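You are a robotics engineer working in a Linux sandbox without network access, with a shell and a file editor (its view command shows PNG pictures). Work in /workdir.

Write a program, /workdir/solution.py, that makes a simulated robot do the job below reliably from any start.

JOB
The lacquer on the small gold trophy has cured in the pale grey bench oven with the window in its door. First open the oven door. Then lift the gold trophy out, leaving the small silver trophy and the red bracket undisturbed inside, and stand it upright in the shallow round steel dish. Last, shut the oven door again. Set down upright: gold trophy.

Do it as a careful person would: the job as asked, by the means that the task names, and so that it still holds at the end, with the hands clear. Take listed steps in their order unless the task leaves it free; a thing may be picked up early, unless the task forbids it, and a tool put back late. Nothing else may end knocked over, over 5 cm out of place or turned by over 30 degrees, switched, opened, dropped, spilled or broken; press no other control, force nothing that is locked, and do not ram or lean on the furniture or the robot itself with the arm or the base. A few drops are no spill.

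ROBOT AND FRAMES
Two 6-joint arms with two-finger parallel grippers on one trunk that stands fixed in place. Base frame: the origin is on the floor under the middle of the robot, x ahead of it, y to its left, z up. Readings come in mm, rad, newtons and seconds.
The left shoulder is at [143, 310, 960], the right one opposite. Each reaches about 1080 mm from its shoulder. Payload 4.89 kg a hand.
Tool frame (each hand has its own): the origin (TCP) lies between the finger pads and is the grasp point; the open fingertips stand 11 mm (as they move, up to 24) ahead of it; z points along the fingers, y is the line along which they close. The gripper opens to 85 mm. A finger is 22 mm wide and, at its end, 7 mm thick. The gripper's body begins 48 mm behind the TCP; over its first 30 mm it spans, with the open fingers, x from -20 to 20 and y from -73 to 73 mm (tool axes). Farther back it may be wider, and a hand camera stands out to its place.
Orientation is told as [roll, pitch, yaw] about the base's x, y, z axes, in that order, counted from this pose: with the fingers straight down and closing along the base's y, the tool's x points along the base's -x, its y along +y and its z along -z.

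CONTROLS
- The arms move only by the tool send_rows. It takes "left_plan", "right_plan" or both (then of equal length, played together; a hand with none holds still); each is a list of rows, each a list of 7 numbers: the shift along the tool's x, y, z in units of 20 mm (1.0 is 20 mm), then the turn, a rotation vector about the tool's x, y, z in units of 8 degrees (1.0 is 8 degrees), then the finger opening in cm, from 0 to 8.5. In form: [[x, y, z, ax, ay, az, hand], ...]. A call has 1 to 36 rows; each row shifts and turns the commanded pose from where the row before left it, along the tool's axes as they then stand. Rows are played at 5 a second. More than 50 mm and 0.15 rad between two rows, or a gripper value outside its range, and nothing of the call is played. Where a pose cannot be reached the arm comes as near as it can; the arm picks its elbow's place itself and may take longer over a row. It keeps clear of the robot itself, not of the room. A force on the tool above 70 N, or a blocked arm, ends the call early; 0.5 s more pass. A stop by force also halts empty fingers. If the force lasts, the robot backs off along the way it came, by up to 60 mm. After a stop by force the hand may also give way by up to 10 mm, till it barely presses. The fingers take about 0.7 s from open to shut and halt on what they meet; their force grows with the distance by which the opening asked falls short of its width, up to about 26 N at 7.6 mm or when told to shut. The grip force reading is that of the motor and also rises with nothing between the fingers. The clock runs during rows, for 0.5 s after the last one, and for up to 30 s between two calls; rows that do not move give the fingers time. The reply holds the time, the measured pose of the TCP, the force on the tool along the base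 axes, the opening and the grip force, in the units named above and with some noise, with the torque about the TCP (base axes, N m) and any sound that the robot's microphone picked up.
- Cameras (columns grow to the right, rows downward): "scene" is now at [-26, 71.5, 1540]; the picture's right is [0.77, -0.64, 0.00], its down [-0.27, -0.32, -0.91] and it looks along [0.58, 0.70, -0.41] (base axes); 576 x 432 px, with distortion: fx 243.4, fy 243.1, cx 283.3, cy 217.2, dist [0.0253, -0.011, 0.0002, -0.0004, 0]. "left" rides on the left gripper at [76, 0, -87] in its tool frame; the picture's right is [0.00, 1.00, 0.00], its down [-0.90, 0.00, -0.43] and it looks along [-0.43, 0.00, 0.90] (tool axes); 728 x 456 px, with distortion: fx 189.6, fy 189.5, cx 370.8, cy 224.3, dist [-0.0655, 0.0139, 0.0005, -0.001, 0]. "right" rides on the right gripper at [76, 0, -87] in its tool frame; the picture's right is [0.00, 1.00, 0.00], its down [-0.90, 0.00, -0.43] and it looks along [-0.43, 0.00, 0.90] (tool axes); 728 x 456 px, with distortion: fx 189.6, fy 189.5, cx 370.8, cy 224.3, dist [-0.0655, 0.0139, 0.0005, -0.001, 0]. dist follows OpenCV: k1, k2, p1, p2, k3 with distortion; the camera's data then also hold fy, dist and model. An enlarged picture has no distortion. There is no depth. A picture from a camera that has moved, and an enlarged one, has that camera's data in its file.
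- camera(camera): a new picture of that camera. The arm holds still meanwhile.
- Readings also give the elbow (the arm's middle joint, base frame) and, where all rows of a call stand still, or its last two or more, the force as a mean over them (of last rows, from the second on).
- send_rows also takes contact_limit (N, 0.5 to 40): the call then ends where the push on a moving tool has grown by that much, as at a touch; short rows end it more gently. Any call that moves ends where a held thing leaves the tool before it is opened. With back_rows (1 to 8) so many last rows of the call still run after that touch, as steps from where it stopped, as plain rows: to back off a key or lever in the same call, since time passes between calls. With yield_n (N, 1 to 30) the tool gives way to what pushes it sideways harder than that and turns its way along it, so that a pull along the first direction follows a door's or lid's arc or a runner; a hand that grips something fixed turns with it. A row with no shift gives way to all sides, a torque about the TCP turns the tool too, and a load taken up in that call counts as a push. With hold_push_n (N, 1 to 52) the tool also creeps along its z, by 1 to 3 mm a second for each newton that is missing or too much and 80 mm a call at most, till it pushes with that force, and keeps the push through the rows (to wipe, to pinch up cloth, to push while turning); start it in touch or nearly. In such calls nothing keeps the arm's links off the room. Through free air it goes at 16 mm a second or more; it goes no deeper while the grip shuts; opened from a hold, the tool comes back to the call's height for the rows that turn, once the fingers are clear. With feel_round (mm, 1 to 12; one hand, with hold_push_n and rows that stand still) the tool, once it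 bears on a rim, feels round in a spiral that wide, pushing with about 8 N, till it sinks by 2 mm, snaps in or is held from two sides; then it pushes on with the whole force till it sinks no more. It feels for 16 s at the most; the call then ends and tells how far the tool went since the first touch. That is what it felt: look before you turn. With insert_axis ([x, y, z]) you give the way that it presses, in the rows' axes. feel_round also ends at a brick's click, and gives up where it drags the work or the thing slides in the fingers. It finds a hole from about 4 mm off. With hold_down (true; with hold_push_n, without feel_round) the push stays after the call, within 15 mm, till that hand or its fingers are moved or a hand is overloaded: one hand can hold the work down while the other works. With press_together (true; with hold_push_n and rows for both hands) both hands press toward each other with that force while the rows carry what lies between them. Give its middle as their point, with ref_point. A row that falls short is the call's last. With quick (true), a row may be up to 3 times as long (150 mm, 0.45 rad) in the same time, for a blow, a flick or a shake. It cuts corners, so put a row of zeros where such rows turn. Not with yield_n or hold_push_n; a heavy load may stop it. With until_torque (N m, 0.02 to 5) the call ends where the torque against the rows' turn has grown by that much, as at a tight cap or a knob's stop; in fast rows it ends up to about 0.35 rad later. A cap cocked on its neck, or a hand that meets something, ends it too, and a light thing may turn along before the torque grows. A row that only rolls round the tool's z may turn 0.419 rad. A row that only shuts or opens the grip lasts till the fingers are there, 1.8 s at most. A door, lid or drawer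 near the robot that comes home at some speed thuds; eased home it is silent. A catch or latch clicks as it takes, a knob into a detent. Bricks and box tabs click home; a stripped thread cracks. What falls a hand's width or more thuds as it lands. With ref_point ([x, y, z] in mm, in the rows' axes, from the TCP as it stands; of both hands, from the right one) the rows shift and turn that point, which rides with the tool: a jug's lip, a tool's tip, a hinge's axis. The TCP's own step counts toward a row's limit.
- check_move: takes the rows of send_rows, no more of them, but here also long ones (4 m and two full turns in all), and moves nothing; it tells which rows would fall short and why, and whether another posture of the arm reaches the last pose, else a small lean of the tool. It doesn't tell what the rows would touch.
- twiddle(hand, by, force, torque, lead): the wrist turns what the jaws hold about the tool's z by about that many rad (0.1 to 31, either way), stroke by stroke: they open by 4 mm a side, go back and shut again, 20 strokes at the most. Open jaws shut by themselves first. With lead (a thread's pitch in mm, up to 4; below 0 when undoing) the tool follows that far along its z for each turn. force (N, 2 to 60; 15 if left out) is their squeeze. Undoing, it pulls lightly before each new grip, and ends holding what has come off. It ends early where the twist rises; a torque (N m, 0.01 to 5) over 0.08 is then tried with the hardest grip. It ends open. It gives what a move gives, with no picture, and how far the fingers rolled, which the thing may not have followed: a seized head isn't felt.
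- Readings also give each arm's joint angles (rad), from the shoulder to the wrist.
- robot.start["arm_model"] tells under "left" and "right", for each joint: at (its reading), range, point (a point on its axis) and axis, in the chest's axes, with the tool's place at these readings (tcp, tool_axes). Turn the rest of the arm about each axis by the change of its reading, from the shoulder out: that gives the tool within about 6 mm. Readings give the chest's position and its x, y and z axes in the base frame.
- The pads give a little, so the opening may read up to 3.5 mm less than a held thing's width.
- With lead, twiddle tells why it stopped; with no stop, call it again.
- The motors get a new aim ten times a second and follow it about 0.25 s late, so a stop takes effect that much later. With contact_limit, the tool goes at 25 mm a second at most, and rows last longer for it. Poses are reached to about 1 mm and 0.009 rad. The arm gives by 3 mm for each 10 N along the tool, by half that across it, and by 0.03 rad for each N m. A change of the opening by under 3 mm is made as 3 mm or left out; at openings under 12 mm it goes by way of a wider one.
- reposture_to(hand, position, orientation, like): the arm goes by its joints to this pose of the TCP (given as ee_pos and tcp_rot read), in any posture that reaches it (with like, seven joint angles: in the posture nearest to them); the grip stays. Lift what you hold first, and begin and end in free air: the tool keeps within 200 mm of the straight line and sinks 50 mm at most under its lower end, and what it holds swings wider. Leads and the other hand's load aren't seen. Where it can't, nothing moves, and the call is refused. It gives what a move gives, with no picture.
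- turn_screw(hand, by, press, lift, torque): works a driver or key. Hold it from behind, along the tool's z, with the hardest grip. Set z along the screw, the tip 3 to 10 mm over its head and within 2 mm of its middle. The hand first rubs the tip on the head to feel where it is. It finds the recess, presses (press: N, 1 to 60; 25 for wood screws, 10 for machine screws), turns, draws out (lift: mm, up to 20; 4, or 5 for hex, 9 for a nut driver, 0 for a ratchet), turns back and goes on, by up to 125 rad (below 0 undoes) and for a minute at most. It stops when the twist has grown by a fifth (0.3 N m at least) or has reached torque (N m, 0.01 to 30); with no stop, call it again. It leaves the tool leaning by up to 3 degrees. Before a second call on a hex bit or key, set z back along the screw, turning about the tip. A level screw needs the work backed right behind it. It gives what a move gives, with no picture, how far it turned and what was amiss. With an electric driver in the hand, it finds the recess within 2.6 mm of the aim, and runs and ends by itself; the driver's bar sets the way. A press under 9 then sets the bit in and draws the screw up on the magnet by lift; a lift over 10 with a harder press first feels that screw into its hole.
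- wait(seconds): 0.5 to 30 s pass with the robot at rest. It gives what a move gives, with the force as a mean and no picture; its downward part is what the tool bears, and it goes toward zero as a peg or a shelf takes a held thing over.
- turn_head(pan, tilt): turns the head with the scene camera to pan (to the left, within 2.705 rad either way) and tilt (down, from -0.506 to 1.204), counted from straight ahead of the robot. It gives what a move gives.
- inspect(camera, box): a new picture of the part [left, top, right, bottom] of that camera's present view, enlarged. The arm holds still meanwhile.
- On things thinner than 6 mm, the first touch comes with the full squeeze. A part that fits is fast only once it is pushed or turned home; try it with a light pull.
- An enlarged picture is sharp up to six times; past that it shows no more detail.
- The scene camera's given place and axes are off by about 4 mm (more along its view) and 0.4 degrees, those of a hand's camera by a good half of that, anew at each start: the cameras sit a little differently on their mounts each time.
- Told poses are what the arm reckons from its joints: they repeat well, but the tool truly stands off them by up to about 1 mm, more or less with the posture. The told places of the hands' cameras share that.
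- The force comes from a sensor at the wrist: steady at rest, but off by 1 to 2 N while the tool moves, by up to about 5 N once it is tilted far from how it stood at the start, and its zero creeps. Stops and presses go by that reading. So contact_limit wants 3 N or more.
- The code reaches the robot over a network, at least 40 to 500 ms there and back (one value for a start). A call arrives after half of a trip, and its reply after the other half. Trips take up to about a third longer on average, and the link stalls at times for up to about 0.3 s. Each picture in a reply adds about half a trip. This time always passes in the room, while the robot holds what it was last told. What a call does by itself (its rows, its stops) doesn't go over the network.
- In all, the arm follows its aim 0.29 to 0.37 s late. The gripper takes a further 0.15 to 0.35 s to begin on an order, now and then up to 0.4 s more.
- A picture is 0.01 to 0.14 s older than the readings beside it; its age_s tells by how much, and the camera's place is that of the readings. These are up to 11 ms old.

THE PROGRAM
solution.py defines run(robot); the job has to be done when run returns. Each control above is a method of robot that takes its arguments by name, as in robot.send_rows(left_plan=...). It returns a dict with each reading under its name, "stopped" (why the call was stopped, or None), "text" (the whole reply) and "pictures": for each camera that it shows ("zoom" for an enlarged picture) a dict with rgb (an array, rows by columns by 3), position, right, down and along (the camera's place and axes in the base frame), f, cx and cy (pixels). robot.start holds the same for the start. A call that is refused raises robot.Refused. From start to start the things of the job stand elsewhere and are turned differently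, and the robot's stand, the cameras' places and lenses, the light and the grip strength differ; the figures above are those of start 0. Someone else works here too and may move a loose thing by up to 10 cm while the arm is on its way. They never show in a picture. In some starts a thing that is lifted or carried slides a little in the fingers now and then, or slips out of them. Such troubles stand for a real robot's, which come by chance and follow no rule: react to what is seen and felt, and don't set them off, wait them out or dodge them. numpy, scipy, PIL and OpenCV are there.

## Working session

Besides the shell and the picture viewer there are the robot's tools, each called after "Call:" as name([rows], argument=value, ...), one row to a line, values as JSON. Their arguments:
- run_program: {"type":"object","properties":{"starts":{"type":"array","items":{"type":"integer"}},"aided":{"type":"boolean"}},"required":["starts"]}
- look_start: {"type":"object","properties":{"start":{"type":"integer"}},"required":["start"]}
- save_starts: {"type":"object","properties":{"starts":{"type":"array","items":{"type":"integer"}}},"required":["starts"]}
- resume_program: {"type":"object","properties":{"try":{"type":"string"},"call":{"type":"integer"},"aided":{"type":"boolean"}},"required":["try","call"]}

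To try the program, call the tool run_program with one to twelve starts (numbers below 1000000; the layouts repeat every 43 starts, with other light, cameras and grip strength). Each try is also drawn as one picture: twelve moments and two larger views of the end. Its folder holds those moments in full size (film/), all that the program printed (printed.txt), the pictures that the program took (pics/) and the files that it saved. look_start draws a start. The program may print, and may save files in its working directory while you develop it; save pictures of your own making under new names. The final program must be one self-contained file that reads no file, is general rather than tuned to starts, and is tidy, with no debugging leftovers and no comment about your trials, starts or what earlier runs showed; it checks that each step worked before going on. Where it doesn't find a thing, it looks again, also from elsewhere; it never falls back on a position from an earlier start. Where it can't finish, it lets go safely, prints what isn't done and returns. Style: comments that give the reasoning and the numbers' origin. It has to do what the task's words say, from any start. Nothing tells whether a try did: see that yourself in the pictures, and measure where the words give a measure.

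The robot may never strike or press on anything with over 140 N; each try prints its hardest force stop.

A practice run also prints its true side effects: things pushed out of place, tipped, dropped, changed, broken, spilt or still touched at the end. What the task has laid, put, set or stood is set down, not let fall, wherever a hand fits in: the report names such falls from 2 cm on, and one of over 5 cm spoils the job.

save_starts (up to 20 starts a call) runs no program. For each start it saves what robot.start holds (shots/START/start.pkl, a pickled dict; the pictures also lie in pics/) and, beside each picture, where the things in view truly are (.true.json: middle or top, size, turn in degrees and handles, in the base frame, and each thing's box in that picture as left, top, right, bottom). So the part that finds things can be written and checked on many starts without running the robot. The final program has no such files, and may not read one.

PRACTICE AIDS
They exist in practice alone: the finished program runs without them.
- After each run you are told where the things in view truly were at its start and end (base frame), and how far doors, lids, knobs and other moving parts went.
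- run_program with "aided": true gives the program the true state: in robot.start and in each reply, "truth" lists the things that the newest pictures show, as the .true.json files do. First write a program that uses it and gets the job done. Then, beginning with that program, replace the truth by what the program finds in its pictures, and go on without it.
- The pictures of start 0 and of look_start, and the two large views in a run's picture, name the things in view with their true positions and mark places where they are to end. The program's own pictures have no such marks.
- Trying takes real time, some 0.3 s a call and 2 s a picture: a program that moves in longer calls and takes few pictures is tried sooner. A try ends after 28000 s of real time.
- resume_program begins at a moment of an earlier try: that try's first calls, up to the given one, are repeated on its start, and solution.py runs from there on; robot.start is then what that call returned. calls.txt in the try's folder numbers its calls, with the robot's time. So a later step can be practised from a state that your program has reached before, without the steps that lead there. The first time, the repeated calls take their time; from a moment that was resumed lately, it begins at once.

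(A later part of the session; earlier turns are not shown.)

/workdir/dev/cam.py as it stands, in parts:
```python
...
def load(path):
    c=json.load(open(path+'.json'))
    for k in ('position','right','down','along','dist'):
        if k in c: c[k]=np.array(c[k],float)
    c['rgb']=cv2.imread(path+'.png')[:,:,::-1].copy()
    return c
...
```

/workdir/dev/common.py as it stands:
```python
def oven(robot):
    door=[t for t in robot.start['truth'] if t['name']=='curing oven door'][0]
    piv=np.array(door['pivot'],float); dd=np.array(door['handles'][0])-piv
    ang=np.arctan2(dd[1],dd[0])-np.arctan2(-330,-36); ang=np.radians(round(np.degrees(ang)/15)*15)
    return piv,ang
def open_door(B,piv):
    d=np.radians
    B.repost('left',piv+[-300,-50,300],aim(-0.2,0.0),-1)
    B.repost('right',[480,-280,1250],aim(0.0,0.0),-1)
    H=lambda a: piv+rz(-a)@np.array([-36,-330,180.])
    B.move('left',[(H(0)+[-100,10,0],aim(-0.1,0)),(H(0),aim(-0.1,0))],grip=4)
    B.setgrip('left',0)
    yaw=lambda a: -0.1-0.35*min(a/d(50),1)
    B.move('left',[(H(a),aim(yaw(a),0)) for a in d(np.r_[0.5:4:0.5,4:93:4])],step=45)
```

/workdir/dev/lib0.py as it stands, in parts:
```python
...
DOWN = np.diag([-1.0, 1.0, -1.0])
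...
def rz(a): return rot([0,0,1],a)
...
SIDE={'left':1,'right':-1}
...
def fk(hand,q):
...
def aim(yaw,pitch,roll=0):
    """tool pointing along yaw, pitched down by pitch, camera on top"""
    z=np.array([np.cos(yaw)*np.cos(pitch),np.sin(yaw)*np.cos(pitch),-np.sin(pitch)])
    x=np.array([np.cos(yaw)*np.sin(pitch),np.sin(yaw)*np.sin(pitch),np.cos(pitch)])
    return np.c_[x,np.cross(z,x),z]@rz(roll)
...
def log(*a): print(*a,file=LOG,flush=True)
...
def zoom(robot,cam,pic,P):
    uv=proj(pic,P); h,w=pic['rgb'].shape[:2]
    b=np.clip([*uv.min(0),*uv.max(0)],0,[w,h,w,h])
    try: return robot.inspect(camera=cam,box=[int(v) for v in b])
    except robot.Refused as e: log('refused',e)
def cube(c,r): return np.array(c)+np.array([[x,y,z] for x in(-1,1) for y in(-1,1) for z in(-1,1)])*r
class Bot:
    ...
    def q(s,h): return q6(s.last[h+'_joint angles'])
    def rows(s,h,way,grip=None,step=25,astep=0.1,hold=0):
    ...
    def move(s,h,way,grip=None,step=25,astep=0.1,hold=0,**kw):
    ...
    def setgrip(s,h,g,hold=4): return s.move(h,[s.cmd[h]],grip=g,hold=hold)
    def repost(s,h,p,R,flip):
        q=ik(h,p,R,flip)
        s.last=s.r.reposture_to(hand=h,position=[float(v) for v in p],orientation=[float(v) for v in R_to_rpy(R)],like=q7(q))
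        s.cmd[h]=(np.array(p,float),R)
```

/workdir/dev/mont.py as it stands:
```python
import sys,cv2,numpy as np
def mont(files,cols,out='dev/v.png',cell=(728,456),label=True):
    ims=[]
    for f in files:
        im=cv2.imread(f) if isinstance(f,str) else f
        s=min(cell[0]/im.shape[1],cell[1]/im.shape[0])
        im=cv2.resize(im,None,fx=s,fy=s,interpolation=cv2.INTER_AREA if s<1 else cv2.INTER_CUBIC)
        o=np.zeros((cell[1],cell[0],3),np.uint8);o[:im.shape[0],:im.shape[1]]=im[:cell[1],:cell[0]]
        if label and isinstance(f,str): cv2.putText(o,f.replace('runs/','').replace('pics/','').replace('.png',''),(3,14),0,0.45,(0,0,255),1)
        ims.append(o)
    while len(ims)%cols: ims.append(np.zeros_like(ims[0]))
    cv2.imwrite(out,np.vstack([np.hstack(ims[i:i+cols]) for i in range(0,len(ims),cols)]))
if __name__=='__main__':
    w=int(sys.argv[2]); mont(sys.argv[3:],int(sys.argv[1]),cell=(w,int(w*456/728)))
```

```bash
cd /workdir; cat dev/layouts.json | python3 -c "
import json,sys
d=json.load(sys.stdin)
for k,v in (d.items() if isinstance(d,dict) else enumerate(d)):
    print(k,v)
"; cat dev/x7.py; cat dev/cam.py; cat dev/x3.py
```

```text
0 {'piv': [419.0, 716.0, 900.0], 'ang': 45, 'gold': [141.0, -168.0, -183.0], 'silver': [204.0, -232.0, 109.0], 'bracket': [187.0, -74.0, -1.0], 'dish': [-71.0, -480.0, -122.0]}
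1 {'piv': [803.0, 210.0, 900.0], 'ang': 0, 'gold': [81.0, -230.0, -155.0], 'silver': [218.0, -280.0, 153.0], 'bracket': [196.0, -80.0, -60.0], 'dish': [20.0, -605.0, 85.0]}
2 {'piv': [753.0, 260.0, 900.0], 'ang': 0, 'gold': [237.0, -63.0, 154.0], 'silver': [110.0, -255.0, -154.0], 'bracket': [98.0, -85.0, 160.0], 'dish': [-72.0, -475.0, -97.0]}
3 {'piv': [853.0, 260.0, 900.0], 'ang': 0, 'gold': [74.0, -86.0, 30.0], 'silver': [69.0, -165.0, -37.0], 'bracket': [169.0, -275.0, -152.0], 'dish': [-96.0, -652.0, -16.0]}
4 {'piv': [803.0, 210.0, 900.0], 'ang': 0, 'gold': [180.0, -93.0, 29.0], 'silver': [64.0, -129.0, 178.0], 'bracket': [238.0, -211.0, 126.0], 'dish': [-75.0, -495.0, 67.0]}
5 {'piv': [853.0, 260.0, 900.0], 'ang': 0, 'gold': [88.0, -93.0, 90.0], 'silver': [168.0, -239.0, 65.0], 'bracket': [84.0, -225.0, -8.0], 'dish': [109.0, -625.0, -44.0]}
6 {'piv': [853.0, 260.0, 900.0], 'ang': 0, 'gold': [184.0, -81.0, -88.0], 'silver': [176.0, -203.0, -92.0], 'bracket': [257.0, -242.0, 55.0], 'dish': [0.0, -638.0, -113.0]}
7 {'piv': [753.0, 160.0, 900.0], 'ang': 0, 'gold': [66.0, -210.0, 169.0], 'silver': [203.0, -97.0, 169.0], 'bracket': [112.0, -97.0, -174.0], 'dish': [-42.0, -419.0, -123.0]}
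8 {'piv': [753.0, 210.0, 900.0], 'ang': 0, 'gold': [76.0, -53.0, -167.0], 'silver': [81.0, -141.0, -89.0], 'bracket': [185.0, -172.0, 131.0], 'dish': [15.0, -675.0, 158.0]}
9 {'piv': [853.0, 260.0, 900.0], 'ang': 0, 'gold': [136.0, -102.0, 114.0], 'silver': [255.0, -181.0, 171.0], 'bracket': [103.0, -191.0, 152.0], 'dish': [-49.0, -588.0, 92.0]}
10 {'piv': [753.0, 210.0, 900.0], 'ang': 0, 'gold': [230.0, -295.0, 67.0], 'silver': [133.0, -259.0, -92.0], 'bracket': [153.0, -151.0, 37.0], 'dish': [-100.0, -482.0, 133.0]}
11 {'piv': [853.0, 160.0, 900.0], 'ang': 0, 'gold': [107.0, -142.0, 40.0], 'silver': [183.0, -262.0, -63.0], 'bracket': [242.0, -173.0, -3.0], 'dish': [-25.0, -709.0, 88.0]}
12 {'piv': [703.0, 210.0, 900.0], 'ang': 0, 'gold': [79.0, -64.0, 137.0], 'silver': [171.0, -291.0, 37.0], 'bracket': [123.0, -155.0, -11.0], 'dish': [106.0, -587.0, 28.0]}
13 {'piv': [853.0, 460.0, 900.0], 'ang': 0, 'gold': [167.0, -237.0, 16.0], 'silver': [83.0, -161.0, -58.0], 'bracket': [222.0, -86.0, 110.0], 'dish': [-100.0, -577.0, -20.0]}
14 {'piv': [753.0, 260.0, 900.0], 'ang': 0, 'gold': [204.0, -138.0, -1.0], 'silver': [144.0, -290.0, -143.0], 'bracket': [122.0, -152.0, 76.0], 'dish': [78.0, -586.0, 63.0]}
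15 {'piv': [753.0, 160.0, 900.0], 'ang': 0, 'gold': [253.0, -71.0, -70.0], 'silver': [103.0, -245.0, 153.0], 'bracket': [222.0, -281.0, 135.0], 'dish': [-38.0, -495.0, 113.0]}
16 {'piv': [803.0, 160.0, 900.0], 'ang': 0, 'gold': [68.0, -53.0, -160.0], 'silver': [140.0, -245.0, 97.0], 'bracket': [228.0, -138.0, -4.0], 'dish': [-97.0, -543.0, 66.0]}
17 {'piv': [753.0, 360.0, 900.0], 'ang': 0, 'gold': [139.0, -182.0, -177.0], 'silver': [240.0, -255.0, 103.0], 'bracket': [194.0, -108.0, -7.0], 'dish': [-32.0, -699.0, 117.0]}
18 {'piv': [803.0, 110.0, 900.0], 'ang': 0, 'gold': [119.0, -302.0, 149.0], 'silver': [81.0, -121.0, 57.0], 'bracket': [186.0, -182.0, -93.0], 'dish': [-86.0, -465.0, 118.0]}
19 {'piv': [803.0, 160.0, 900.0], 'ang': 0, 'gold': [224.0, -252.0, 123.0], 'silver': [111.0, -172.0, 112.0], 'bracket': [96.0, -76.0, 50.0], 'dish': [-40.0, -751.0, -64.0]}
20 {'piv': [803.0, 210.0, 900.0], 'ang': 0, 'gold': [254.0, -158.0, 130.0], 'silver': [235.0, -277.0, -62.0], 'bracket': [136.0, -97.0, -75.0], 'dish': [-101.0, -444.0, 61.0]}
21 {'piv': [853.0, 260.0, 900.0], 'ang': 0, 'gold': [235.0, -255.0, 112.0], 'silver': [110.0, -193.0, 30.0], 'bracket': [85.0, -72.0, 94.0], 'dish': [-102.0, -390.0, 74.0]}
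22 {'piv': [803.0, 160.0, 900.0], 'ang': 0, 'gold': [243.0, -156.0, 143.0], 'silver': [175.0, -288.0, 36.0], 'bracket': [146.0, -135.0, 160.0], 'dish': [-63.0, -453.0, 65.0]}
23 {'piv': [753.0, 210.0, 900.0], 'ang': 0, 'gold': [221.0, -154.0, 114.0], 'silver': [161.0, -243.0, 98.0], 'bracket': None, 'dish': [90.0, -648.0, 4.0]}
24 {'piv': [803.0, 210.0, 900.0], 'ang': 0, 'gold': [229.0, -216.0, 96.0], 'silver': [234.0, -291.0, 165.0], 'bracket': [123.0, -266.0, 89.0], 'dish': [-4.0, -589.0, -82.0]}
25 {'piv': [803.0, 210.0, 900.0], 'ang': 0, 'gold': [207.0, -244.0, 156.0], 'silver': [111.0, -228.0, 169.0], 'bracket': [118.0, -137.0, 158.0], 'dish': [-90.0, -410.0, 82.0]}
26 {'piv': [1070.0, 76.0, 900.0], 'ang': -45, 'gold': [162.0, -59.0, 0.0], 'silver': [178.0, -294.0, 76.0], 'bracket': [226.0, -207.0, 55.0], 'dish': [96.0, -593.0, 150.0]}
27 {'piv': [803.0, 160.0, 900.0], 'ang': 0, 'gold': [68.0, -81.0, 31.0], 'silver': [216.0, -234.0, -122.0], 'bracket': [127.0, -244.0, -67.0], 'dish': [-78.0, -723.0, 143.0]}
28 {'piv': [753.0, 160.0, 900.0], 'ang': 0, 'gold': [229.0, -124.0, -172.0], 'silver': [135.0, -144.0, -165.0], 'bracket': [212.0, -219.0, 179.0], 'dish': [-111.0, -414.0, 80.0]}
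29 {'piv': [803.0, 210.0, 900.0], 'ang': 0, 'gold': [188.0, -96.0, 12.0], 'silver': [171.0, -255.0, 175.0], 'bracket': [89.0, -107.0, 175.0], 'dish': [-73.0, -620.0, 148.0]}
30 {'piv': [803.0, 260.0, 900.0], 'ang': 0, 'gold': [211.0, -232.0, 141.0], 'silver': [92.0, -203.0, -155.0], 'bracket': [249.0, -92.0, 113.0], 'dish': [-93.0, -605.0, 163.0]}
31 {'piv': [803.0, 260.0, 900.0], 'ang': 0, 'gold': [80.0, -98.0, -75.0], 'silver': [209.0, -244.0, 46.0], 'bracket': [206.0, -89.0, -70.0], 'dish': [-10.0, -738.0, -36.0]}
32 {'piv': [753.0, 210.0, 900.0], 'ang': 0, 'gold': [86.0, -81.0, 151.0], 'silver': [78.0, -155.0, 9.0], 'bracket': [141.0, -217.0, -7.0], 'dish': [-50.0, -678.0, 101.0]}
def run(robot):
    B=Bot(robot)
    B.move('right',[([380,-300,1400],DOWN)],step=45)
    B.repost('left',[600,100,1300],aim(0,0.),-1)
    D=fk('left',B.q('left'))[2]; log({k:v for k,v in D.items()})
    B.repost('right',[420,-200,1400],aim(0.8,0.),-1)
    B.setgrip('right',0)
    def rowsfor(way):
        p,R=B.cmd['right']; rows=[]
        for p1,R1 in way:
            rows.append([float(v) for v in [*(R.T@(p1-p)/20),*(np.degrees(Rot.from_matrix(R.T@R1).as_rotvec())/8),0]]); p,R=p1,R1
        return rows
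    for tgt,yaw in [(D['w2'],1.2),(D['w3'],1.2),(D['w3']+[100,0,0],1.2)]:
        R=aim(yaw,0)
        r=robot.check_move(right_plan=rowsfor([(tgt-200*R[:,2],R),(tgt,R)]))
        log(r['text']); log([k for k in r])
import json,cv2,numpy as np
np.set_printoptions(precision=1,suppress=True,linewidth=160)
def load(path):
    c=json.load(open(path+'.json'))
    for k in ('position','right','down','along','dist'):
        if k in c: c[k]=np.array(c[k],float)
    c['rgb']=cv2.imread(path+'.png')[:,:,::-1].copy()
    return c
def ray(c,u,v):
    x=np.array([(u-c['cx'])/c['f'],(v-c['cy'])/c.get('fy',c['f'])])
    if 'dist' in c:
        x=cv2.undistortPointsIter(x.reshape(1,1,2),np.eye(3),c['dist'],None,None,(3,50,1e-9)).ravel()
    d=x[0]*c['right']+x[1]*c['down']+c['along']
    return d/np.linalg.norm(d)
def proj(c,P):
    P=np.atleast_2d(P)-c['position']
    X=np.c_[P@c['right'],P@c['down'],P@c['along']]
    K=np.array([[c['f'],0,c['cx']],[0,c.get('fy',c['f']),c['cy']],[0,0,1]])
    return cv2.projectPoints(X,np.zeros(3),np.zeros(3),K,c.get('dist',np.zeros(5)))[0].reshape(-1,2)
def tri(obs):
    A=np.zeros((3,3));b=np.zeros(3)
    for c,u,v in obs:
        d=ray(c,u,v);M=np.eye(3)-np.outer(d,d);A+=M;b+=M@c['position']
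    X=np.linalg.solve(A,b)
    return X,[float(np.round(np.linalg.norm(np.cross(X-c['position'],ray(c,u,v))),1)) for c,u,v in obs]
def plane(c,u,v,ax,val):
    d=ray(c,u,v);t=(val-c['position'][ax])/d[ax];return c['position']+t*d
import json
def proj(c,P):
    import cv2
    P=np.atleast_2d(P)-c['position']
    X=np.c_[P@c['right'],P@c['down'],P@c['along']]
    K=np.array([[c['f'],0,c['cx']],[0,c.get('fy',c['f']),c['cy']],[0,0,1]])
    return cv2.projectPoints(X,np.zeros(3),np.zeros(3),K,np.array(c.get('dist',np.zeros(5)),float))[0].reshape(-1,2)
def zoom(robot,cam,pic,P):
    uv=proj(pic,P); h,w=pic['rgb'].shape[:2]
    b=np.clip([*uv.min(0),*uv.max(0)],0,[w,h,w,h])
    try: return robot.inspect(camera=cam,box=[int(v) for v in b])
    except robot.Refused as e: print('refused',e)
def run(robot):
    B=Bot(robot)
    door=[t for t in robot.start['truth'] if t['name']=='curing oven door'][0]
    piv=np.array(door['pivot'],float); dd=np.array(door['handles'][0])-piv
    ang=np.arctan2(dd[1],dd[0])-np.arctan2(-330,-36); ang=np.radians(round(np.degrees(ang)/15)*15)
    W=lambda p: piv+np.array(p,float)@rz(ang).T
    for h in SIDE:
        p,R=B.pose(h)
        B.move(h,[([380,SIDE[h]*260,1380],R)],step=45)
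    for h in SIDE:
        B.repost(h,[450,SIDE[h]*260,1350],aim(0,0.3),-1)
    front=W([[x,y,z] for x in (0,30) for y in (30,-540) for z in (-10,350)])
    for c in ['scene','left','right']:
        r=robot.camera(camera=c)
        r=zoom(robot,c,r['pictures'][c],front)
    h='left' if ang>0.3 or ang<-0.3 else 'right'
    h='left' if ang>0.3 else 'right'
    yaw=ang+(0.3 if ang<-0.3 else 0)
    B.move(h,[(W([-190,-270,230]),aim(yaw,0))],step=45)
    r=robot.camera(camera=h)
    r=zoom(robot,h,r['pictures'][h],front)
    json.dump(dict(piv=list(piv),ang=ang,truth=r['truth']),open('truth.json','w'))
```

View /workdir/start0/pics/000_scene.png

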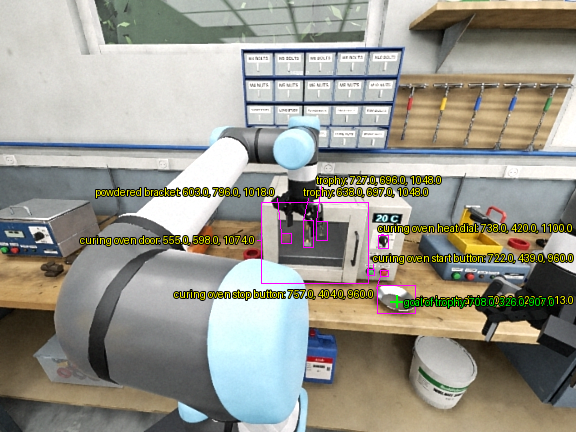

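```bash
cd /workdir; ls runs/011_start7 runs/011_start7/pics runs/011_start7/film; ls shots/10 shots/10/pics; cat shots/10/pics/000_scene.true.json | head -100
```

```text
runs/011_start7:
calls.txt
film
film.png
log.txt
pics
printed.txt
solution.py

runs/011_start7/film:
00_0s.png
01_16s.png
02_29s.png
03_35s.png
04_46s.png
05_58s.png
06_68s.png
07_80s.png
08_91s.png
09_97s.png
10_111s.png
11_122s.png

runs/011_start7/pics:
000_left.json
000_left.png
000_right.json
000_right.png
000_scene.json
000_scene.png
021_right.json
021_right.png
022_zoom.json
022_zoom.png
039_right.json
039_right.png
040_zoom.json
040_zoom.png
053_right.json
053_right.png
054_zoom.json
054_zoom.png
059_right.json
059_right.png
060_zoom.json
060_zoom.png
064_right.json
064_right.png
065_zoom.json
065_zoom.png
069_right.json
069_right.png
070_zoom.json
070_zoom.png
shots/10:
pics
start.pkl

shots/10/pics:
000_left.json
000_left.png
000_left.true.json
000_right.json
000_right.png
000_right.true.json
000_scene.json
000_scene.png
000_scene.true.json
{"time_s": 0.0, "things": [{"name": "curing oven door", "centre": [765.0, 29.0, 1074.0], "handles": [[717.0, -120.0, 1080.0]], "moves": "turns", "axis": [0.0, 0.0, -1.0], "pivot": [753.0, 210.0, 900.0], "now": 0.0, "shut_open": [0.0, 110.0], "box": [198, 182, 301, 258]}, {"name": "trophy", "centre": [983.0, -85.0, 1048.0], "size": [43.0, 43.0, 104.0], "yaw": 67.0, "tilt": 0, "foot_top_z": [996.0, 1100.0], "box": [274, 199, 282, 214]}, {"name": "steel parts dish", "centre": [653.0, -272.0, 913.0], "size": [124.0, 121.0, 27.0], "yaw": 133.0, "tilt": 0, "foot_top_z": [900.0, 927.0], "box": [318, 256, 349, 279]}, {"name": "trophy", "centre": [886.0, -49.0, 1048.0], "size": [43.0, 43.0, 104.0], "yaw": -92.0, "tilt": 0, "foot_top_z": [996.0, 1100.0], "box": [264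, 200, 279, 224]}, {"name": "powdered bracket", "centre": [906.0, 59.0, 1018.0], "size": [80.0, 40.0, 45.0], "yaw": 37.0, "tilt": 0, "foot_top_z": [996.0, 1041.0], "box": [241, 215, 257, 226]}]}
```

```bash
cd /workdir; python3 dev/mont.py 2 760 runs/011_start7/pics/021_right.png runs/011_start7/pics/022_zoom.png runs/011_start7/pics/039_right.png runs/011_start7/pics/040_zoom.png runs/011_start7/pics/053_right.png runs/011_start7/pics/059_right.png; ls runs/005_start1/pics
```

```text
000_left.json
000_left.png
000_right.json
000_right.png
000_scene.json
000_scene.png
006_left.json
006_left.png
007_zoom.json
007_zoom.png
012_left.json
012_left.png
031_left.json
031_left.png
032_zoom.json
032_zoom.png
033_zoom.json
033_zoom.png
036_right.json
036_right.png
037_zoom.json
037_zoom.png
039_right.json
039_right.png
040_zoom.json
040_zoom.png
043_right.json
043_right.png
044_zoom.json
044_zoom.png
046_right.json
046_right.png
047_zoom.json
047_zoom.png
```

View /workdir/dev/v.png

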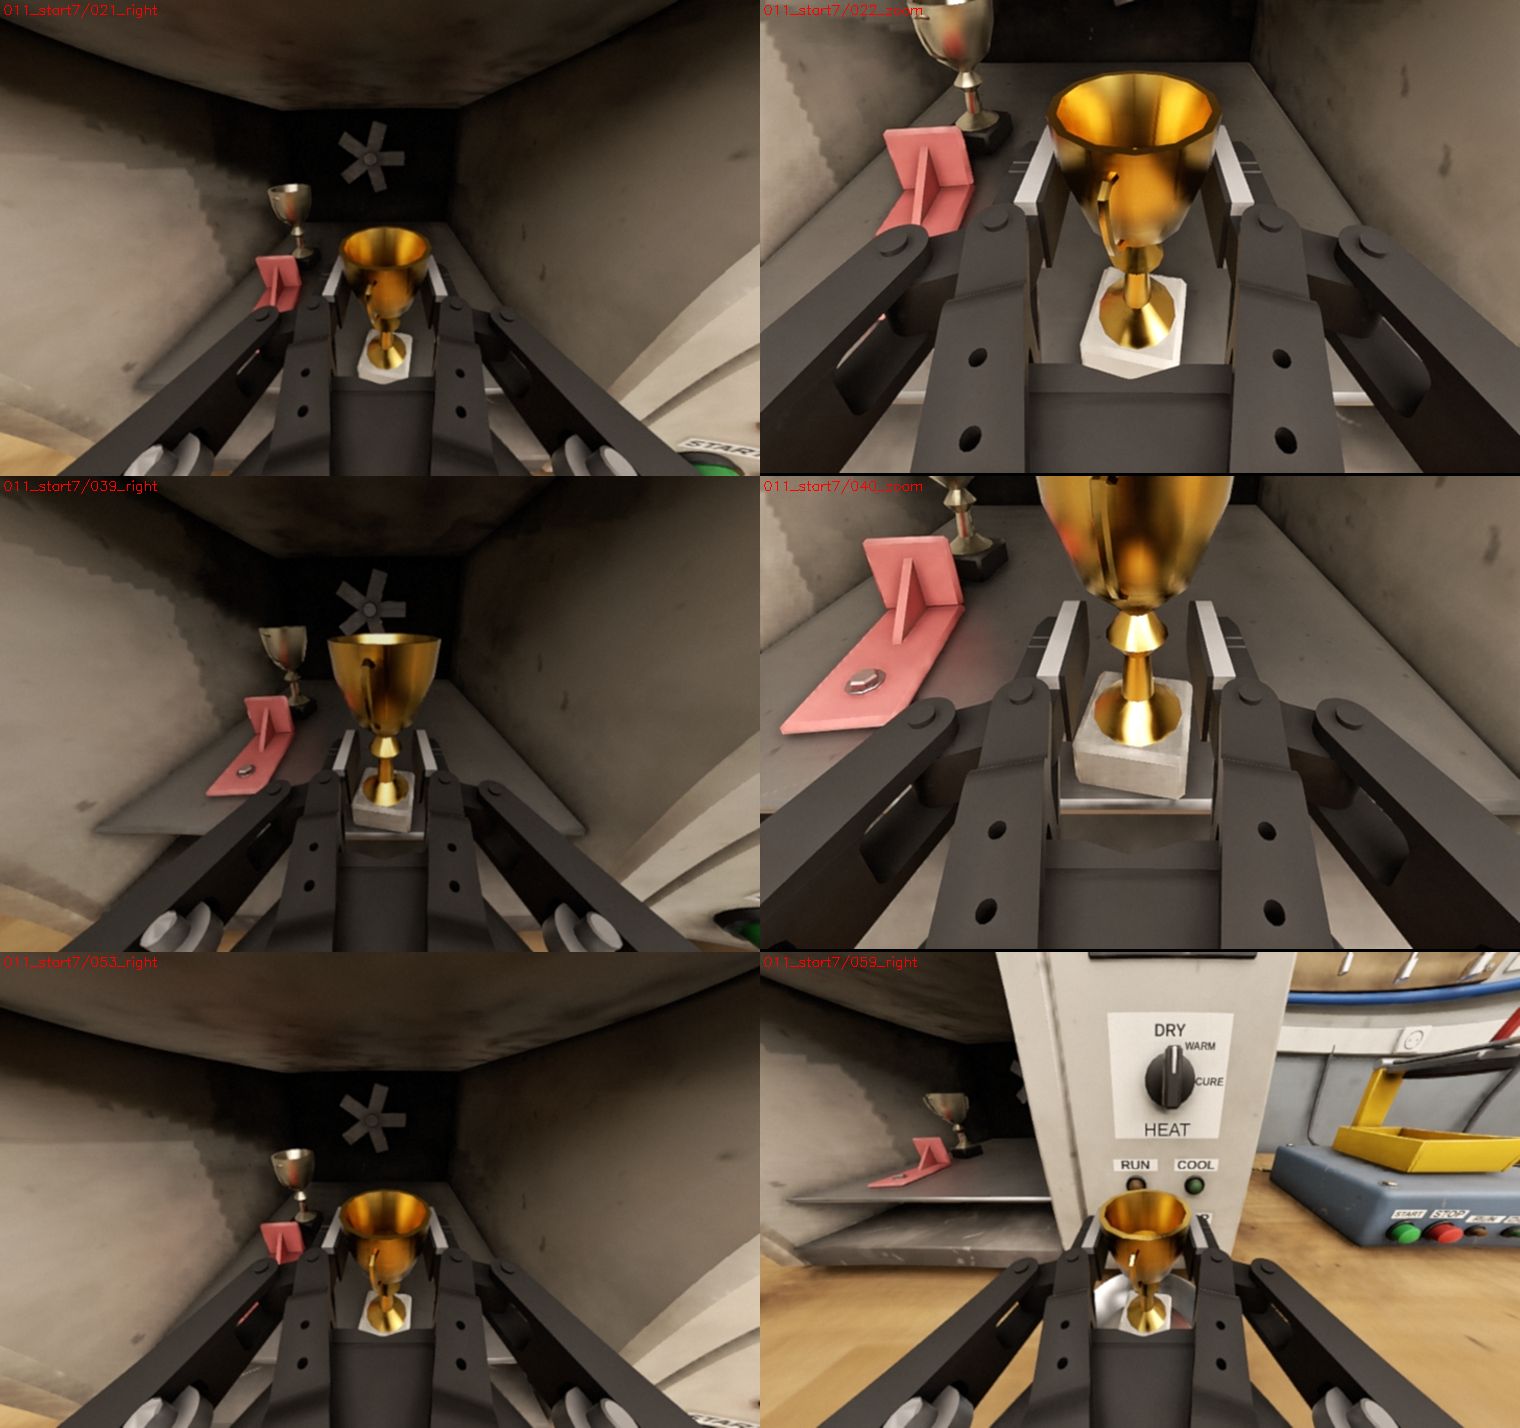

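```bash
cd /workdir; cat > dev/x7.py <<'EOF'
def run(robot):
    B=Bot(robot)
    B.move('right',[([380,-400,1400],DOWN)],step=45)
    B.move('left',[([380,260,1400],DOWN)],step=45)
    B.repost('right',[450,-350,1400],aim(0.0,0.),-1)
    B.repost('left',[650,200,1400],aim(0,0.),-1)
    D=fk('left',B.q('left'))[2]; log({k:v for k,v in D.items()})
    B.setgrip('right',0)
    def rowsfor(way):
        p,R=B.cmd['right']; rows=[]
        for p1,R1 in way:
            rows.append([float(v) for v in [*(R.T@(p1-p)/20),*(np.degrees(Rot.from_matrix(R.T@R1).as_rotvec())/8),0]]); p,R=p1,R1
        return rows
    for tgt,yaw in [(D['w2'],1.2),(D['w3'],1.2),(D['w3']+[100,0,0],1.2)]:
        R=aim(yaw,0)
        r=robot.check_move(right_plan=rowsfor([(tgt-d*R[:,2],R) for d in (200,150,120,100,90,80,70,60,50,40)]))
        log(r['text']); log([k for k in r])
EOF
cat dev/lib0.py dev/common.py dev/x7.py > solution.py
```

```text
(no output)
```

Call:
run_program(starts=[3], aided=true)

```text
start 3: the program crashed; ended at 4 s after 3 calls; force stops 0; side effects: none; picture: runs/017_start3/film.png
truly, at the start (base frame, mm): curing oven door middle [865.0, 79.0, 1074.0], turned to 0.0 degrees (shut 0.0, open 110.0); trophy middle [927.0, 174.0, 1048.0], turned 30.0 degrees; steel parts dish middle [757.0, -392.0, 913.0], turned -16.0 degrees; trophy middle [922.0, 95.0, 1048.0], turned -37.0 degrees; powdered bracket middle [1022.0, -15.0, 1018.0], turned -152.0 degrees; curing oven heat dial middle [868.0, -175.0, 1100.0], turned to 0.0 degrees (shut 0.0, open 90.0)
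truly, at the end (base frame, mm): curing oven door middle [865.0, 79.0, 1074.0], turned to 0.0 degrees (shut 0.0, open 110.0); trophy middle [927.0, 174.0, 1048.0], turned 30.0 degrees; steel parts dish middle [757.0, -392.0, 913.0], turned -16.0 degrees; trophy middle [922.0, 95.0, 1048.0], turned -37.0 degrees; powdered bracket middle [1022.0, -15.0, 1018.0], turned -152.0 degrees
truly, parts that move: curing oven door turns from 0 (shut) to 110 (open) degrees: 0 at the start, 0 to 0 on the way, 0 at the end; curing oven heat dial turns from 0 (shut) to 90 (open) degrees: 0 at the start, 0 to 0 on the way, 0 at the end
Traceback (most recent call last):
  File "solution.py", line 124, in run
    B.repost('right',[450,-350,1400],aim(0.0,0.),-1)
    ~~~~~~~~^^^^^^^^^^^^^^^^^^^^^^^^^^^^^^^^^^^^^^^^
  File "solution.py", line 104, in repost
    s.last=s.r.reposture_to(hand=h,position=[float(v) for v in p],orientation=[float(v) for v in R_to_rpy(R)],like=q7(q))
           ~~~~~~~~~~~~~~~~^^^^^^^^^^^^^^^^^^^^^^^^^^^^^^^^^^^^^^^^^^^^^^^^^^^^^^^^^^^^^^^^^^^^^^^^^^^^^^^^^^^^^^^^^^^^^^
Refused: it found no way there; nothing moved
```

```bash
cd /workdir; python3 - <<'EOF'
s=open('dev/x7.py').read()
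a=s.index("    B.move('right'"); b=s.index("    D=fk")
s=s[:a]+"""    for h in SIDE: B.move(h,[([380,SIDE[h]*260,1380],DOWN)],step=45)
    for h in SIDE: B.repost(h,[450,SIDE[h]*260,1350],aim(0,0.3),-1)
    B.move('left',[([700,150,1400],aim(0,0))],step=45)
    B.move('right',[([500,-200,1400],aim(0.5,0))],step=45)
"""+s[b:]
open('dev/x7.py','w').write(s)
EOF
cat dev/lib0.py dev/common.py dev/x7.py > solution.py
```

```text
(no output)
```

Call:
run_program(starts=[3], aided=true)

```text
start 3: the program ran to its end; ended at 19 s after 10 calls; force stops 0; side effects: none; picture: runs/018_start3/film.png
truly, at the start (base frame, mm): curing oven door middle [865.0, 79.0, 1074.0], turned to 0.0 degrees (shut 0.0, open 110.0); trophy middle [927.0, 174.0, 1048.0], turned 30.0 degrees; steel parts dish middle [757.0, -392.0, 913.0], turned -16.0 degrees; trophy middle [922.0, 95.0, 1048.0], turned -37.0 degrees; powdered bracket middle [1022.0, -15.0, 1018.0], turned -152.0 degrees; curing oven heat dial middle [868.0, -175.0, 1100.0], turned to 0.0 degrees (shut 0.0, open 90.0)
truly, at the end (base frame, mm): curing oven door middle [865.0, 79.0, 1074.0], turned to 0.0 degrees (shut 0.0, open 110.0); trophy middle [927.0, 174.0, 1048.0], turned 30.0 degrees; steel parts dish middle [757.0, -392.0, 913.0], turned -16.0 degrees; trophy middle [922.0, 95.0, 1048.0], turned -37.0 degrees; powdered bracket middle [1022.0, -15.0, 1018.0], turned -152.0 degrees
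truly, parts that move: curing oven door turns from 0 (shut) to 110 (open) degrees: 0 at the start, 0 to 0 on the way, 0 at the end; curing oven heat dial turns from 0 (shut) to 90 (open) degrees: 0 at the start, 0 to 0 on the way, 0 at the end
```

```bash
cd /workdir; cat runs/018_start3/log.txt
```

```text
left at [ 380.6  260.2 1379.7] err [ 0.6  0.2 -0.3] ang 0.004 F [0.3, 0.0, -0.4] w 85.2 0.1 stop  t 1.5
right at [ 379.5 -259.6 1379.7] err [-0.5  0.4 -0.3] ang 0.003 F [-0.1, 0.4, 0.0] w 85.2 0.1 stop  t 3.3
left at [ 700.4  149.5 1400. ] err [ 0.4 -0.5  0. ] ang 0.005 F [-2.2, 3.2, 0.9] w 85.2 0.0 stop  t 14.6
right at [ 499.4 -200.4 1399.7] err [-0.6 -0.4 -0.3] ang 0.006 F [0.4, -0.6, 0.0] w 85.2 0.1 stop  t 16.5
{'b': array([ 60., 420., 960.]), 'el': array([ 144.008,  385.169, 1375.215]), 'w1': array([ 497.355,  269.64 , 1499.565]), 'w2': array([ 457.887,  148.928, 1499.565]), 'w3': array([ 458.058,  148.872, 1399.565]), 'et': array([0.311, 0.95 , 0.   ]), 'a5': array([ 0.002, -0.001, -1.   ])}
right at [ 499.3 -200.4 1399.7] err [-0.7 -0.4 -0.3] ang 0.004 F [0.5, -1.1, -0.1] w 0.0 28.6 stop  t 19.2
right hand would fall short: row 8, 9, 10 (row 8: the arm would meet the other arm; short by 6.0 mm and 0.0 rad; no clear posture reaches the last pose from here)
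['stopped', 'text', 'right hand would fall short', 'truth', 'pictures']
right hand would fall short: row 8, 9, 10 (row 8: the arm would meet the other arm; short by 11.0 mm and 0.0 rad; no clear posture reaches the last pose from here)
['stopped', 'text', 'right hand would fall short', 'truth', 'pictures']
every row is in reach
['stopped', 'text', 'every row is in reach', 'truth', 'pictures']
```

```bash
cd /workdir; cat > dev/x8.py <<'EOF'
import re
def run(robot):
    B=Bot(robot)
    B.move('right',[([380,-400,1400],DOWN)],step=45)
    B.move('left',[([480,200,1200],DOWN),([500,0,1000],DOWN),([500,-200,870],DOWN)],step=45)
    q=B.q('left'); D=fk('left',q)[2]; log({k:v for k,v in D.items()},q)
    et=D['et']; er=np.cross(et,Z)
    ang=np.arctan2(er[1],er[0])
    B.move('right',[([480,-100,1350],DOWN)],step=45,grip=0,hold=4)
    def cast(P,R):
        p,R0=B.cmd['right']; rows=[]
        for p1,R1 in [(np.r_[P[:2],1350],R),(P,R)]:
            rows.append([float(v) for v in [*(R0.T@(p1-p)/20),*(np.degrees(Rot.from_matrix(R0.T@R1).as_rotvec())/8),0]]); p,R0=p1,R1
        t=robot.check_move(right_plan=rows)['text']
        m=re.search(r'row (\d): (.*); short by ([\d.]+)',t)
        return (int(m.group(1)),round(float(m.group(3))-24,1),m.group(2)[-12:]) if m else None
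    Ra=rz(ang)@DOWN; Rb=rz(ang+np.pi/2)@DOWN
    for name,pts,R in [('et',[(0,t) for t in range(-210,111,8)],Ra),('er0',[(r,0) for r in range(-300,101,12)],Rb),('er40',[(r,40) for r in range(-300,101,12)],Rb),('er-127',[(r,-127) for r in range(-100,200,8)],Rb),('et w3',[(100,t) for t in range(-200,-50,8)],Ra)]:
        log(name)
        for r,t in pts:
            log(r,t,cast(D['w1']+r*er+t*et,R))
EOF
cat dev/lib0.py dev/common.py dev/x8.py > solution.py
```

```text
(no output)
```

Call:
run_program(starts=[3], aided=true)

```text
start 3: the program ran to its end; ended at 21 s after 169 calls; force stops 0; side effects: none; picture: runs/019_start3/film.png
truly, at the start (base frame, mm): curing oven door middle [865.0, 79.0, 1074.0], turned to 0.0 degrees (shut 0.0, open 110.0); trophy middle [927.0, 174.0, 1048.0], turned 30.0 degrees; steel parts dish middle [757.0, -392.0, 913.0], turned -16.0 degrees; trophy middle [922.0, 95.0, 1048.0], turned -37.0 degrees; powdered bracket middle [1022.0, -15.0, 1018.0], turned -152.0 degrees; curing oven heat dial middle [868.0, -175.0, 1100.0], turned to 0.0 degrees (shut 0.0, open 90.0)
truly, at the end (base frame, mm): curing oven door middle [865.0, 79.0, 1074.0], turned to 0.0 degrees (shut 0.0, open 110.0); trophy middle [927.0, 174.0, 1048.0], turned 30.0 degrees; steel parts dish middle [757.0, -392.0, 913.0], turned -16.0 degrees; trophy middle [922.0, 95.0, 1048.0], turned -37.0 degrees; powdered bracket middle [1022.0, -15.0, 1018.0], turned -152.0 degrees; curing oven stop button middle [871.0, -200.0, 960.0], slid to -0.0 (shut 0.0, open 5.0); curing oven start button middle [871.0, -150.0, 960.0], slid to -0.0 (shut 0.0, open 5.0); curing oven heat dial middle [868.0, -175.0, 1100.0], turned to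 0.0 degrees (shut 0.0, open 90.0)
truly, parts that move: curing oven door turns from 0 (shut) to 110 (open) degrees: 0 at the start, 0 to 0 on the way, 0 at the end; curing oven heat dial turns from 0 (shut) to 90 (open) degrees: 0 at the start, 0 to 0 on the way, 0 at the end; curing oven stop button slides from 0 (shut) to 5 (open) mm: -0 at the start, -0 to -0 on the way, -0 at the end; curing oven start button slides from 0 (shut) to 5 (open) mm: -0 at the start, -0 to -0 on the way, -0 at the end
```

```bash
cd /workdir; cat runs/019_start3/log.txt | sed "s/, 'he other arm')//; s/, 'he other arm//; s/(2, //" | tr '\n' ';' | cut -c1-7000
```

```text
right at [ 379.  -399.5 1399.5] err [-1.   0.5 -0.5] ang 0.005 F [0.4, 0.2, -0.3] w 85.2 0.0 stop  t 2.3;left at [ 500.4 -199.9  869.9] err [ 0.4  0.1 -0.1] ang 0.003 F [0.3, 0.0, -0.5] w 85.2 0.0 stop  t 6.0;{'b': array([ 60., 420., 960.]), 'el': array([ 262.094,  211.454, 1270.388]), 'w1': array([ 517.85 ,  -40.041, 1112.264]), 'w2': array([ 428.805, -130.595, 1112.264]), 'w3': array([ 500.107, -200.709, 1111.964]), 'et': array([0.701, 0.713, 0.   ]), 'a5': array([ 0.713, -0.701, -0.003])} [0.777 0.752 1.234 1.983 1.571 0.775];right at [ 479.4  -99.8 1349.9] err [-0.6  0.2 -0.1] ang 0.002 F [0.5, -0.3, 0.0] w 0.0 27.9 stop  t 9.1;et;0 -210 None;0 -202 None;0 -194 None;0 -186 -17.0;0 -178 4.0;0 -170 21.0;0 -162 29.0;0 -154 35.0;0 -146 38.0;0 -138 41.0;0 -130 43.0;0 -122 43.0;0 -114 43.0;0 -106 41.0;0 -98 41.0;0 -90 41.0;0 -82 41.0;0 -74 41.0;0 -66 41.0;0 -58 41.0;0 -50 44.0;0 -42 53.0;0 -34 61.0;0 -26 65.0;0 -18 70.0;0 -10 71.0;0 -2 73.0;0 6 73.0;0 14 73.0;0 22 73.0;0 30 71.0;0 38 68.0;0 46 (1, -17.0, 'he shoulder)');0 54 (1, -9.0, 'he shoulder)');0 62 (1, -1.0, 'he shoulder)');0 70 (1, 7.0, 'he shoulder)');0 78 (1,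 14.0, 'he shoulder)');0 86 (1, 21.0, 'he shoulder)');0 94 (1, 31.0, 'he shoulder)');0 102 (1, 39.0, 'he shoulder)');0 110 (1, 47.0, 'he shoulder)');er0;-300 0 (1, -16.0, 'he shoulder)');-288 0 203.0;-276 0 199.0;-264 0 193.0;-252 0 185.0;-240 0 175.0;-228 0 159.0;-216 0 144.0;-204 0 138.0;-192 0 133.0;-180 0 128.0;-168 0 123.0;-156 0 117.0;-144 0 113.0;-132 0 107.0;-120 0 102.0;-108 0 96.0;-96 0 92.0;-84 0 86.0;-72 0 87.0;-60 0 89.0;-48 0 89.0;-36 0 86.0;-24 0 81.0;-12 0 76.0;0 0 70.0;12 0 65.0;24 0 59.0;36 0 53.0;48 0 47.0;60 0 37.0;72 0 24.0;84 0 -9.0;96 0 None;er40;-300 40 (1, 43.0, 'he shoulder)');-288 40 (1, 34.0, 'he shoulder)');-276 40 (1, 31.0, 'he shoulder)');-264 40 (1, 23.0, 'he shoulder)');-252 40 (1, 19.0, 'he shoulder)');-240 40 (1, 11.0, 'he shoulder)');-228 40 (1, 7.0, 'he shoulder)');-216 40 (1, -2.0, 'he shoulder)');-204 40 (1, -3.0, 'he shoulder)');-192 40 (1, -6.0, 'he shoulder)');-180 40 (1, -11.0, 'he shoulder)');-168 40 (1, -14.0, 'he shoulder)');-156 40 (1, -18.0, 'he shoulder)');-144 40 101.0;-132 40 95.0;-120 40 89.0;-108 40 84.0;-96 40 79.0;-84 40 83.0;-72 40 86.0;-60 40 86.0;-48 40 86.0;-36 40 84.0;-24 40 79.0;-12 40 73.0;0 40 67.0;12 40 59.0;24 40 53.0;36 40 (1, -19.0, 'he shoulder)');48 40 (1, -17.0, 'he shoulder)');60 40 (1, -15.0, 'he shoulder)');72 40 (1, -13.0, 'he shoulder)');84 40 (1, -12.0, 'he shoulder)');96 40 (1, -6.0, 'he shoulder)');er-127;-100 -127 None;-92 -127 -18.0;-84 -127 -9.0;-76 -127 -6.0;-68 -127 28.0;-60 -127 37.0;-52 -127 38.0;-44 -127 40.0;-36 -127 41.0;-28 -127 43.0;-20 -127 43.0;-12 -127 43.0;-4 -127 43.0;4 -127 43.0;12 -127 43.0;20 -127 43.0;28 -127 43.0;36 -127 41.0;44 -127 41.0;52 -127 52.0;60 -127 59.0;68 -127 61.0;76 -127 61.0;84 -127 61.0;92 -127 61.0;100 -127 61.0;108 -127 61.0;116 -127 61.0;124 -127 61.0;132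 -127 59.0;140 -127 52.0;148 -127 43.0;156 -127 13.0;164 -127 6.0;172 -127 -3.0;180 -127 -14.0;188 -127 None;196 -127 None;et w3;100 -200 0.0;100 -192 9.0;100 -184 15.0;100 -176 44.0;100 -168 56.0;100 -160 59.0;100 -152 61.0;100 -144 61.0;100 -136 61.0;100 -128 61.0;100 -120 61.0;100 -112 61.0;100 -104 61.0;100 -96 61.0;100 -88 58.0;100 -80 50.0;100 -72 23.0;100 -64 12.0;100 -56 3.0;
```

```bash
cd /workdir; cat > dev/x9.py <<'EOF'
def run(robot):
    B=Bot(robot); piv,ang=oven(robot); d=np.radians
    for h in SIDE: B.move(h,[([380,SIDE[h]*260,1380],DOWN)],step=45)
    for h in SIDE: B.repost(h,[450,SIDE[h]*260,1350],aim(0,0.3),-1)
    open_door(B,piv)
    g=piv+[88,-93,0]; R=aim(0.1,0)
    at=lambda z,back=0: g+[0,0,z]-R[:,2]*back
    B.move('right',[(at(220,330),R),(at(182,120),R)],step=45)
    r=robot.camera(camera='right'); zoom(robot,'right',r['pictures']['right'],cube(g+[0,0,150],60))
    B.move('right',[(at(182),R)],grip=8.5)
    for z in (182,194,165,145,125):
        B.move('right',[(at(z),R)],grip=8.5); r=B.setgrip('right',0)
        log('z',z,[(t['centre'],t['yaw'],t['tilt']) for t in r['truth'] if t['name']=='trophy'])
        if z==182: r=robot.camera(camera='right'); zoom(robot,'right',r['pictures']['right'],cube(g+[0,0,150],50))
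        B.setgrip('right',8.5)
    B.move('right',[(at(182),R),(at(182,150),R),(piv+[-350,-520,300],R)],step=45)
    H=lambda a: piv+rz(-a)@np.array([-36,-330,180.])
    yaw=lambda a: -0.1-0.35*min(max(a,0)/d(50),1)
    B.move('left',[(H(a),aim(yaw(a),0)) for a in d(np.r_[88:3:-4])],step=45)
    for a in np.r_[3:-1.6:-0.5]:
        r=B.move('left',[(H(d(a)),aim(yaw(d(a)),0))],hold=2)
        log(a,[t['now'] for t in r['truth'] if 'door' in t['name']])
        if r['left_force'][0]<-45: break
    B.move('left',[(H(0),aim(-.1,0))],hold=2)
    B.setgrip('left',4); r=B.move('left',[(H(0)+[-100,10,0],aim(-0.1,0))])
    log(r['text'])
EOF
cat dev/lib0.py dev/common.py dev/x9.py > solution.py
```

```text
(no output)
```

Call:
run_program(starts=[5], aided=true)

```text
start 5: the program crashed; ended at 36 s after 13 calls; force stops 0; side effects: oven door is still touched; picture: runs/020_start5/film.png
truly, at the start (base frame, mm): curing oven door middle [865.0, 80.0, 1074.0], turned to 0.0 degrees (shut 0.0, open 110.0); trophy middle [941.0, 167.0, 1048.0], turned 90.0 degrees; steel parts dish middle [962.0, -365.0, 913.0], turned -44.0 degrees; trophy middle [1021.0, 21.0, 1048.0], turned 65.0 degrees; powdered bracket middle [937.0, 35.0, 1018.0], turned -8.0 degrees
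truly, at the end (base frame, mm): curing oven door middle [672.0, 254.0, 1074.0], turned to 91.8 degrees (shut 0.0, open 110.0); trophy middle [941.0, 167.0, 1048.0], turned 90.0 degrees; steel parts dish middle [962.0, -365.0, 913.0], turned -44.0 degrees; trophy middle [1021.0, 21.0, 1048.0], turned 65.0 degrees; powdered bracket middle [937.0, 35.0, 1018.0], turned -8.0 degrees; tape roll middle [1016.0, 340.0, 913.0], turned 72.0 degrees; curing oven start button middle [871.0, -150.0, 960.0], slid to -0.0 (shut 0.0, open 5.0); curing oven heat dial middle [868.0, -175.0, 1100.0], turned to 0.0 degrees (shut 0.0, open 90.0); curing oven fan middle [1198.0, 80.0, 1120.0], turned to 0.0 degrees (shut 0.0, open 360.0); tarnished bolt middle [760.0, 499.0, 910.0], turned -90.0 degrees; curing oven stop button middle [871.0, -200.0, 960.0], slid to -0.0 (shut 0.0, open 5.0); tarnished bolt middle [860.0, 499.0, 910.0], turned -90.0 degrees; tarnished bolt middle [810.0, 499.0, 910.0], turned -90.0 degrees
truly, parts that move: curing oven door turns from 0 (shut) to 110 (open) degrees: 0 at the start, 0 to 91.8 on the way, 91.8 at the end; curing oven start button slides from 0 (shut) to 5 (open) mm: -0 at the start, -0 to -0 on the way, -0 at the end; curing oven stop button slides from 0 (shut) to 5 (open) mm: -0 at the start, -0 to -0 on the way, -0 at the end; curing oven fan turns from 0 (shut) to 360 (open) degrees: 0 at the start, 0 to 0 on the way, 0 at the end; curing oven heat dial turns from 0 (shut) to 90 (open) degrees: 0 at the start, 0 to 0 on the way, 0 at the end
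Traceback (most recent call last):
  File "solution.py", line 129, in run
    B.move('right',[(at(182),R)],grip=8.5)
    ~~~~~~^^^^^^^^^^^^^^^^^^^^^^^^^^^^^^^^
  File "solution.py", line 94, in move
    if 'out of reach' in s.last['text']: log(s.last['text']); raise RuntimeError('reach')
                                                              ^^^^^^^^^^^^^^^^^^^^^^^^^^^
RuntimeError: reach
```

```bash
cd /workdir; cat runs/020_start5/log.txt; ls runs/020_start5/pics
```

```text
left at [ 379.7  259.9 1379.7] err [-0.3 -0.1 -0.3] ang 0.005 F [0.3, -1.6, -0.7] w 85.3 0.1 stop  t 1.4
right at [ 380.  -259.9 1380. ] err [0.  0.1 0. ] ang 0.006 F [0.2, -0.3, 0.7] w 85.3 0.0 stop  t 3.0
left at [ 816.9  -70.1 1079.6] err [-0.1 -0.1 -0.4] ang 0.005 F [-1.5, -1.4, 0.1] w 40.0 0.1 stop  t 20.6
left at [ 816.9  -69.3 1079.6] err [-0.1  0.7 -0.4] ang 0.005 F [-2.3, 1.8, 0.2] w 9.7 41.2 stop  t 23.2
left at [ 523.2  306.7 1078.8] err [-1.3 -0.8 -1.2] ang 0.005 F [-3.2, -1.7, -0.2] w 9.7 40.8 stop  t 30.0
right at [ 820.9  155.3 1082.1] err [-0.7  0.3  0.1] ang 0.002 F [1.4, -3.2, 2.6] w 85.3 0.0 stop  t 34.0
clock: 35.9
left_ee_pos: [523.4, 307.2, 1078.8]
left_tcp_rot: [-2.698, 1.569, -0.004]
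left_force: [-0.7, -1.2, -0.7]
left_ft_torque: [0.03, -0.11, 0.2]
left_gripper_width: 9.7
left_gripper_force: 39.9
left_joint angles: [-0.545, -0.342, 0.0, 2.395, 0.487, -0.579, 0.002]
left_elbow: [-58.1, 339.9, 1360.1]
right_ee_pos: [874.6, 159.1, 1081.5]
right_tcp_rot: [1.99, 1.569, -1.049]
right_force: [1.6, -3.5, 2.8]
right_ft_torque: [0.04, 0.39, 0.58]
right_gripper_width: 85.3
right_gripper_force: 0.1
right_joint angles: [0.6, 1.288, 0.0, 0.019, -0.264, -2.068, -0.003]
right_elbow: [392.9, -183.8, 1079.0]
right hand out of reach, approached as far as the arm can: row 3 (row 3: joint 3 at its end (1 is at the shoulder); short by 19.0 mm and 0.0 rad)
right joints allow a turn about the tool's z of: [2.967, -2.967]
chest position: [-0.0, 0.1, 960.1]
chest axes: [[1.0, 0.0, -0.0001], [0.0, 1.0, 0.0], [0.0001, 0.0, 1.0]]
head pan, tilt: [0.087, 0.642]
000_left.json
000_left.png
000_right.json
000_right.png
000_scene.json
000_scene.png
015_right.json
015_right.png
016_zoom.json
016_zoom.png
```

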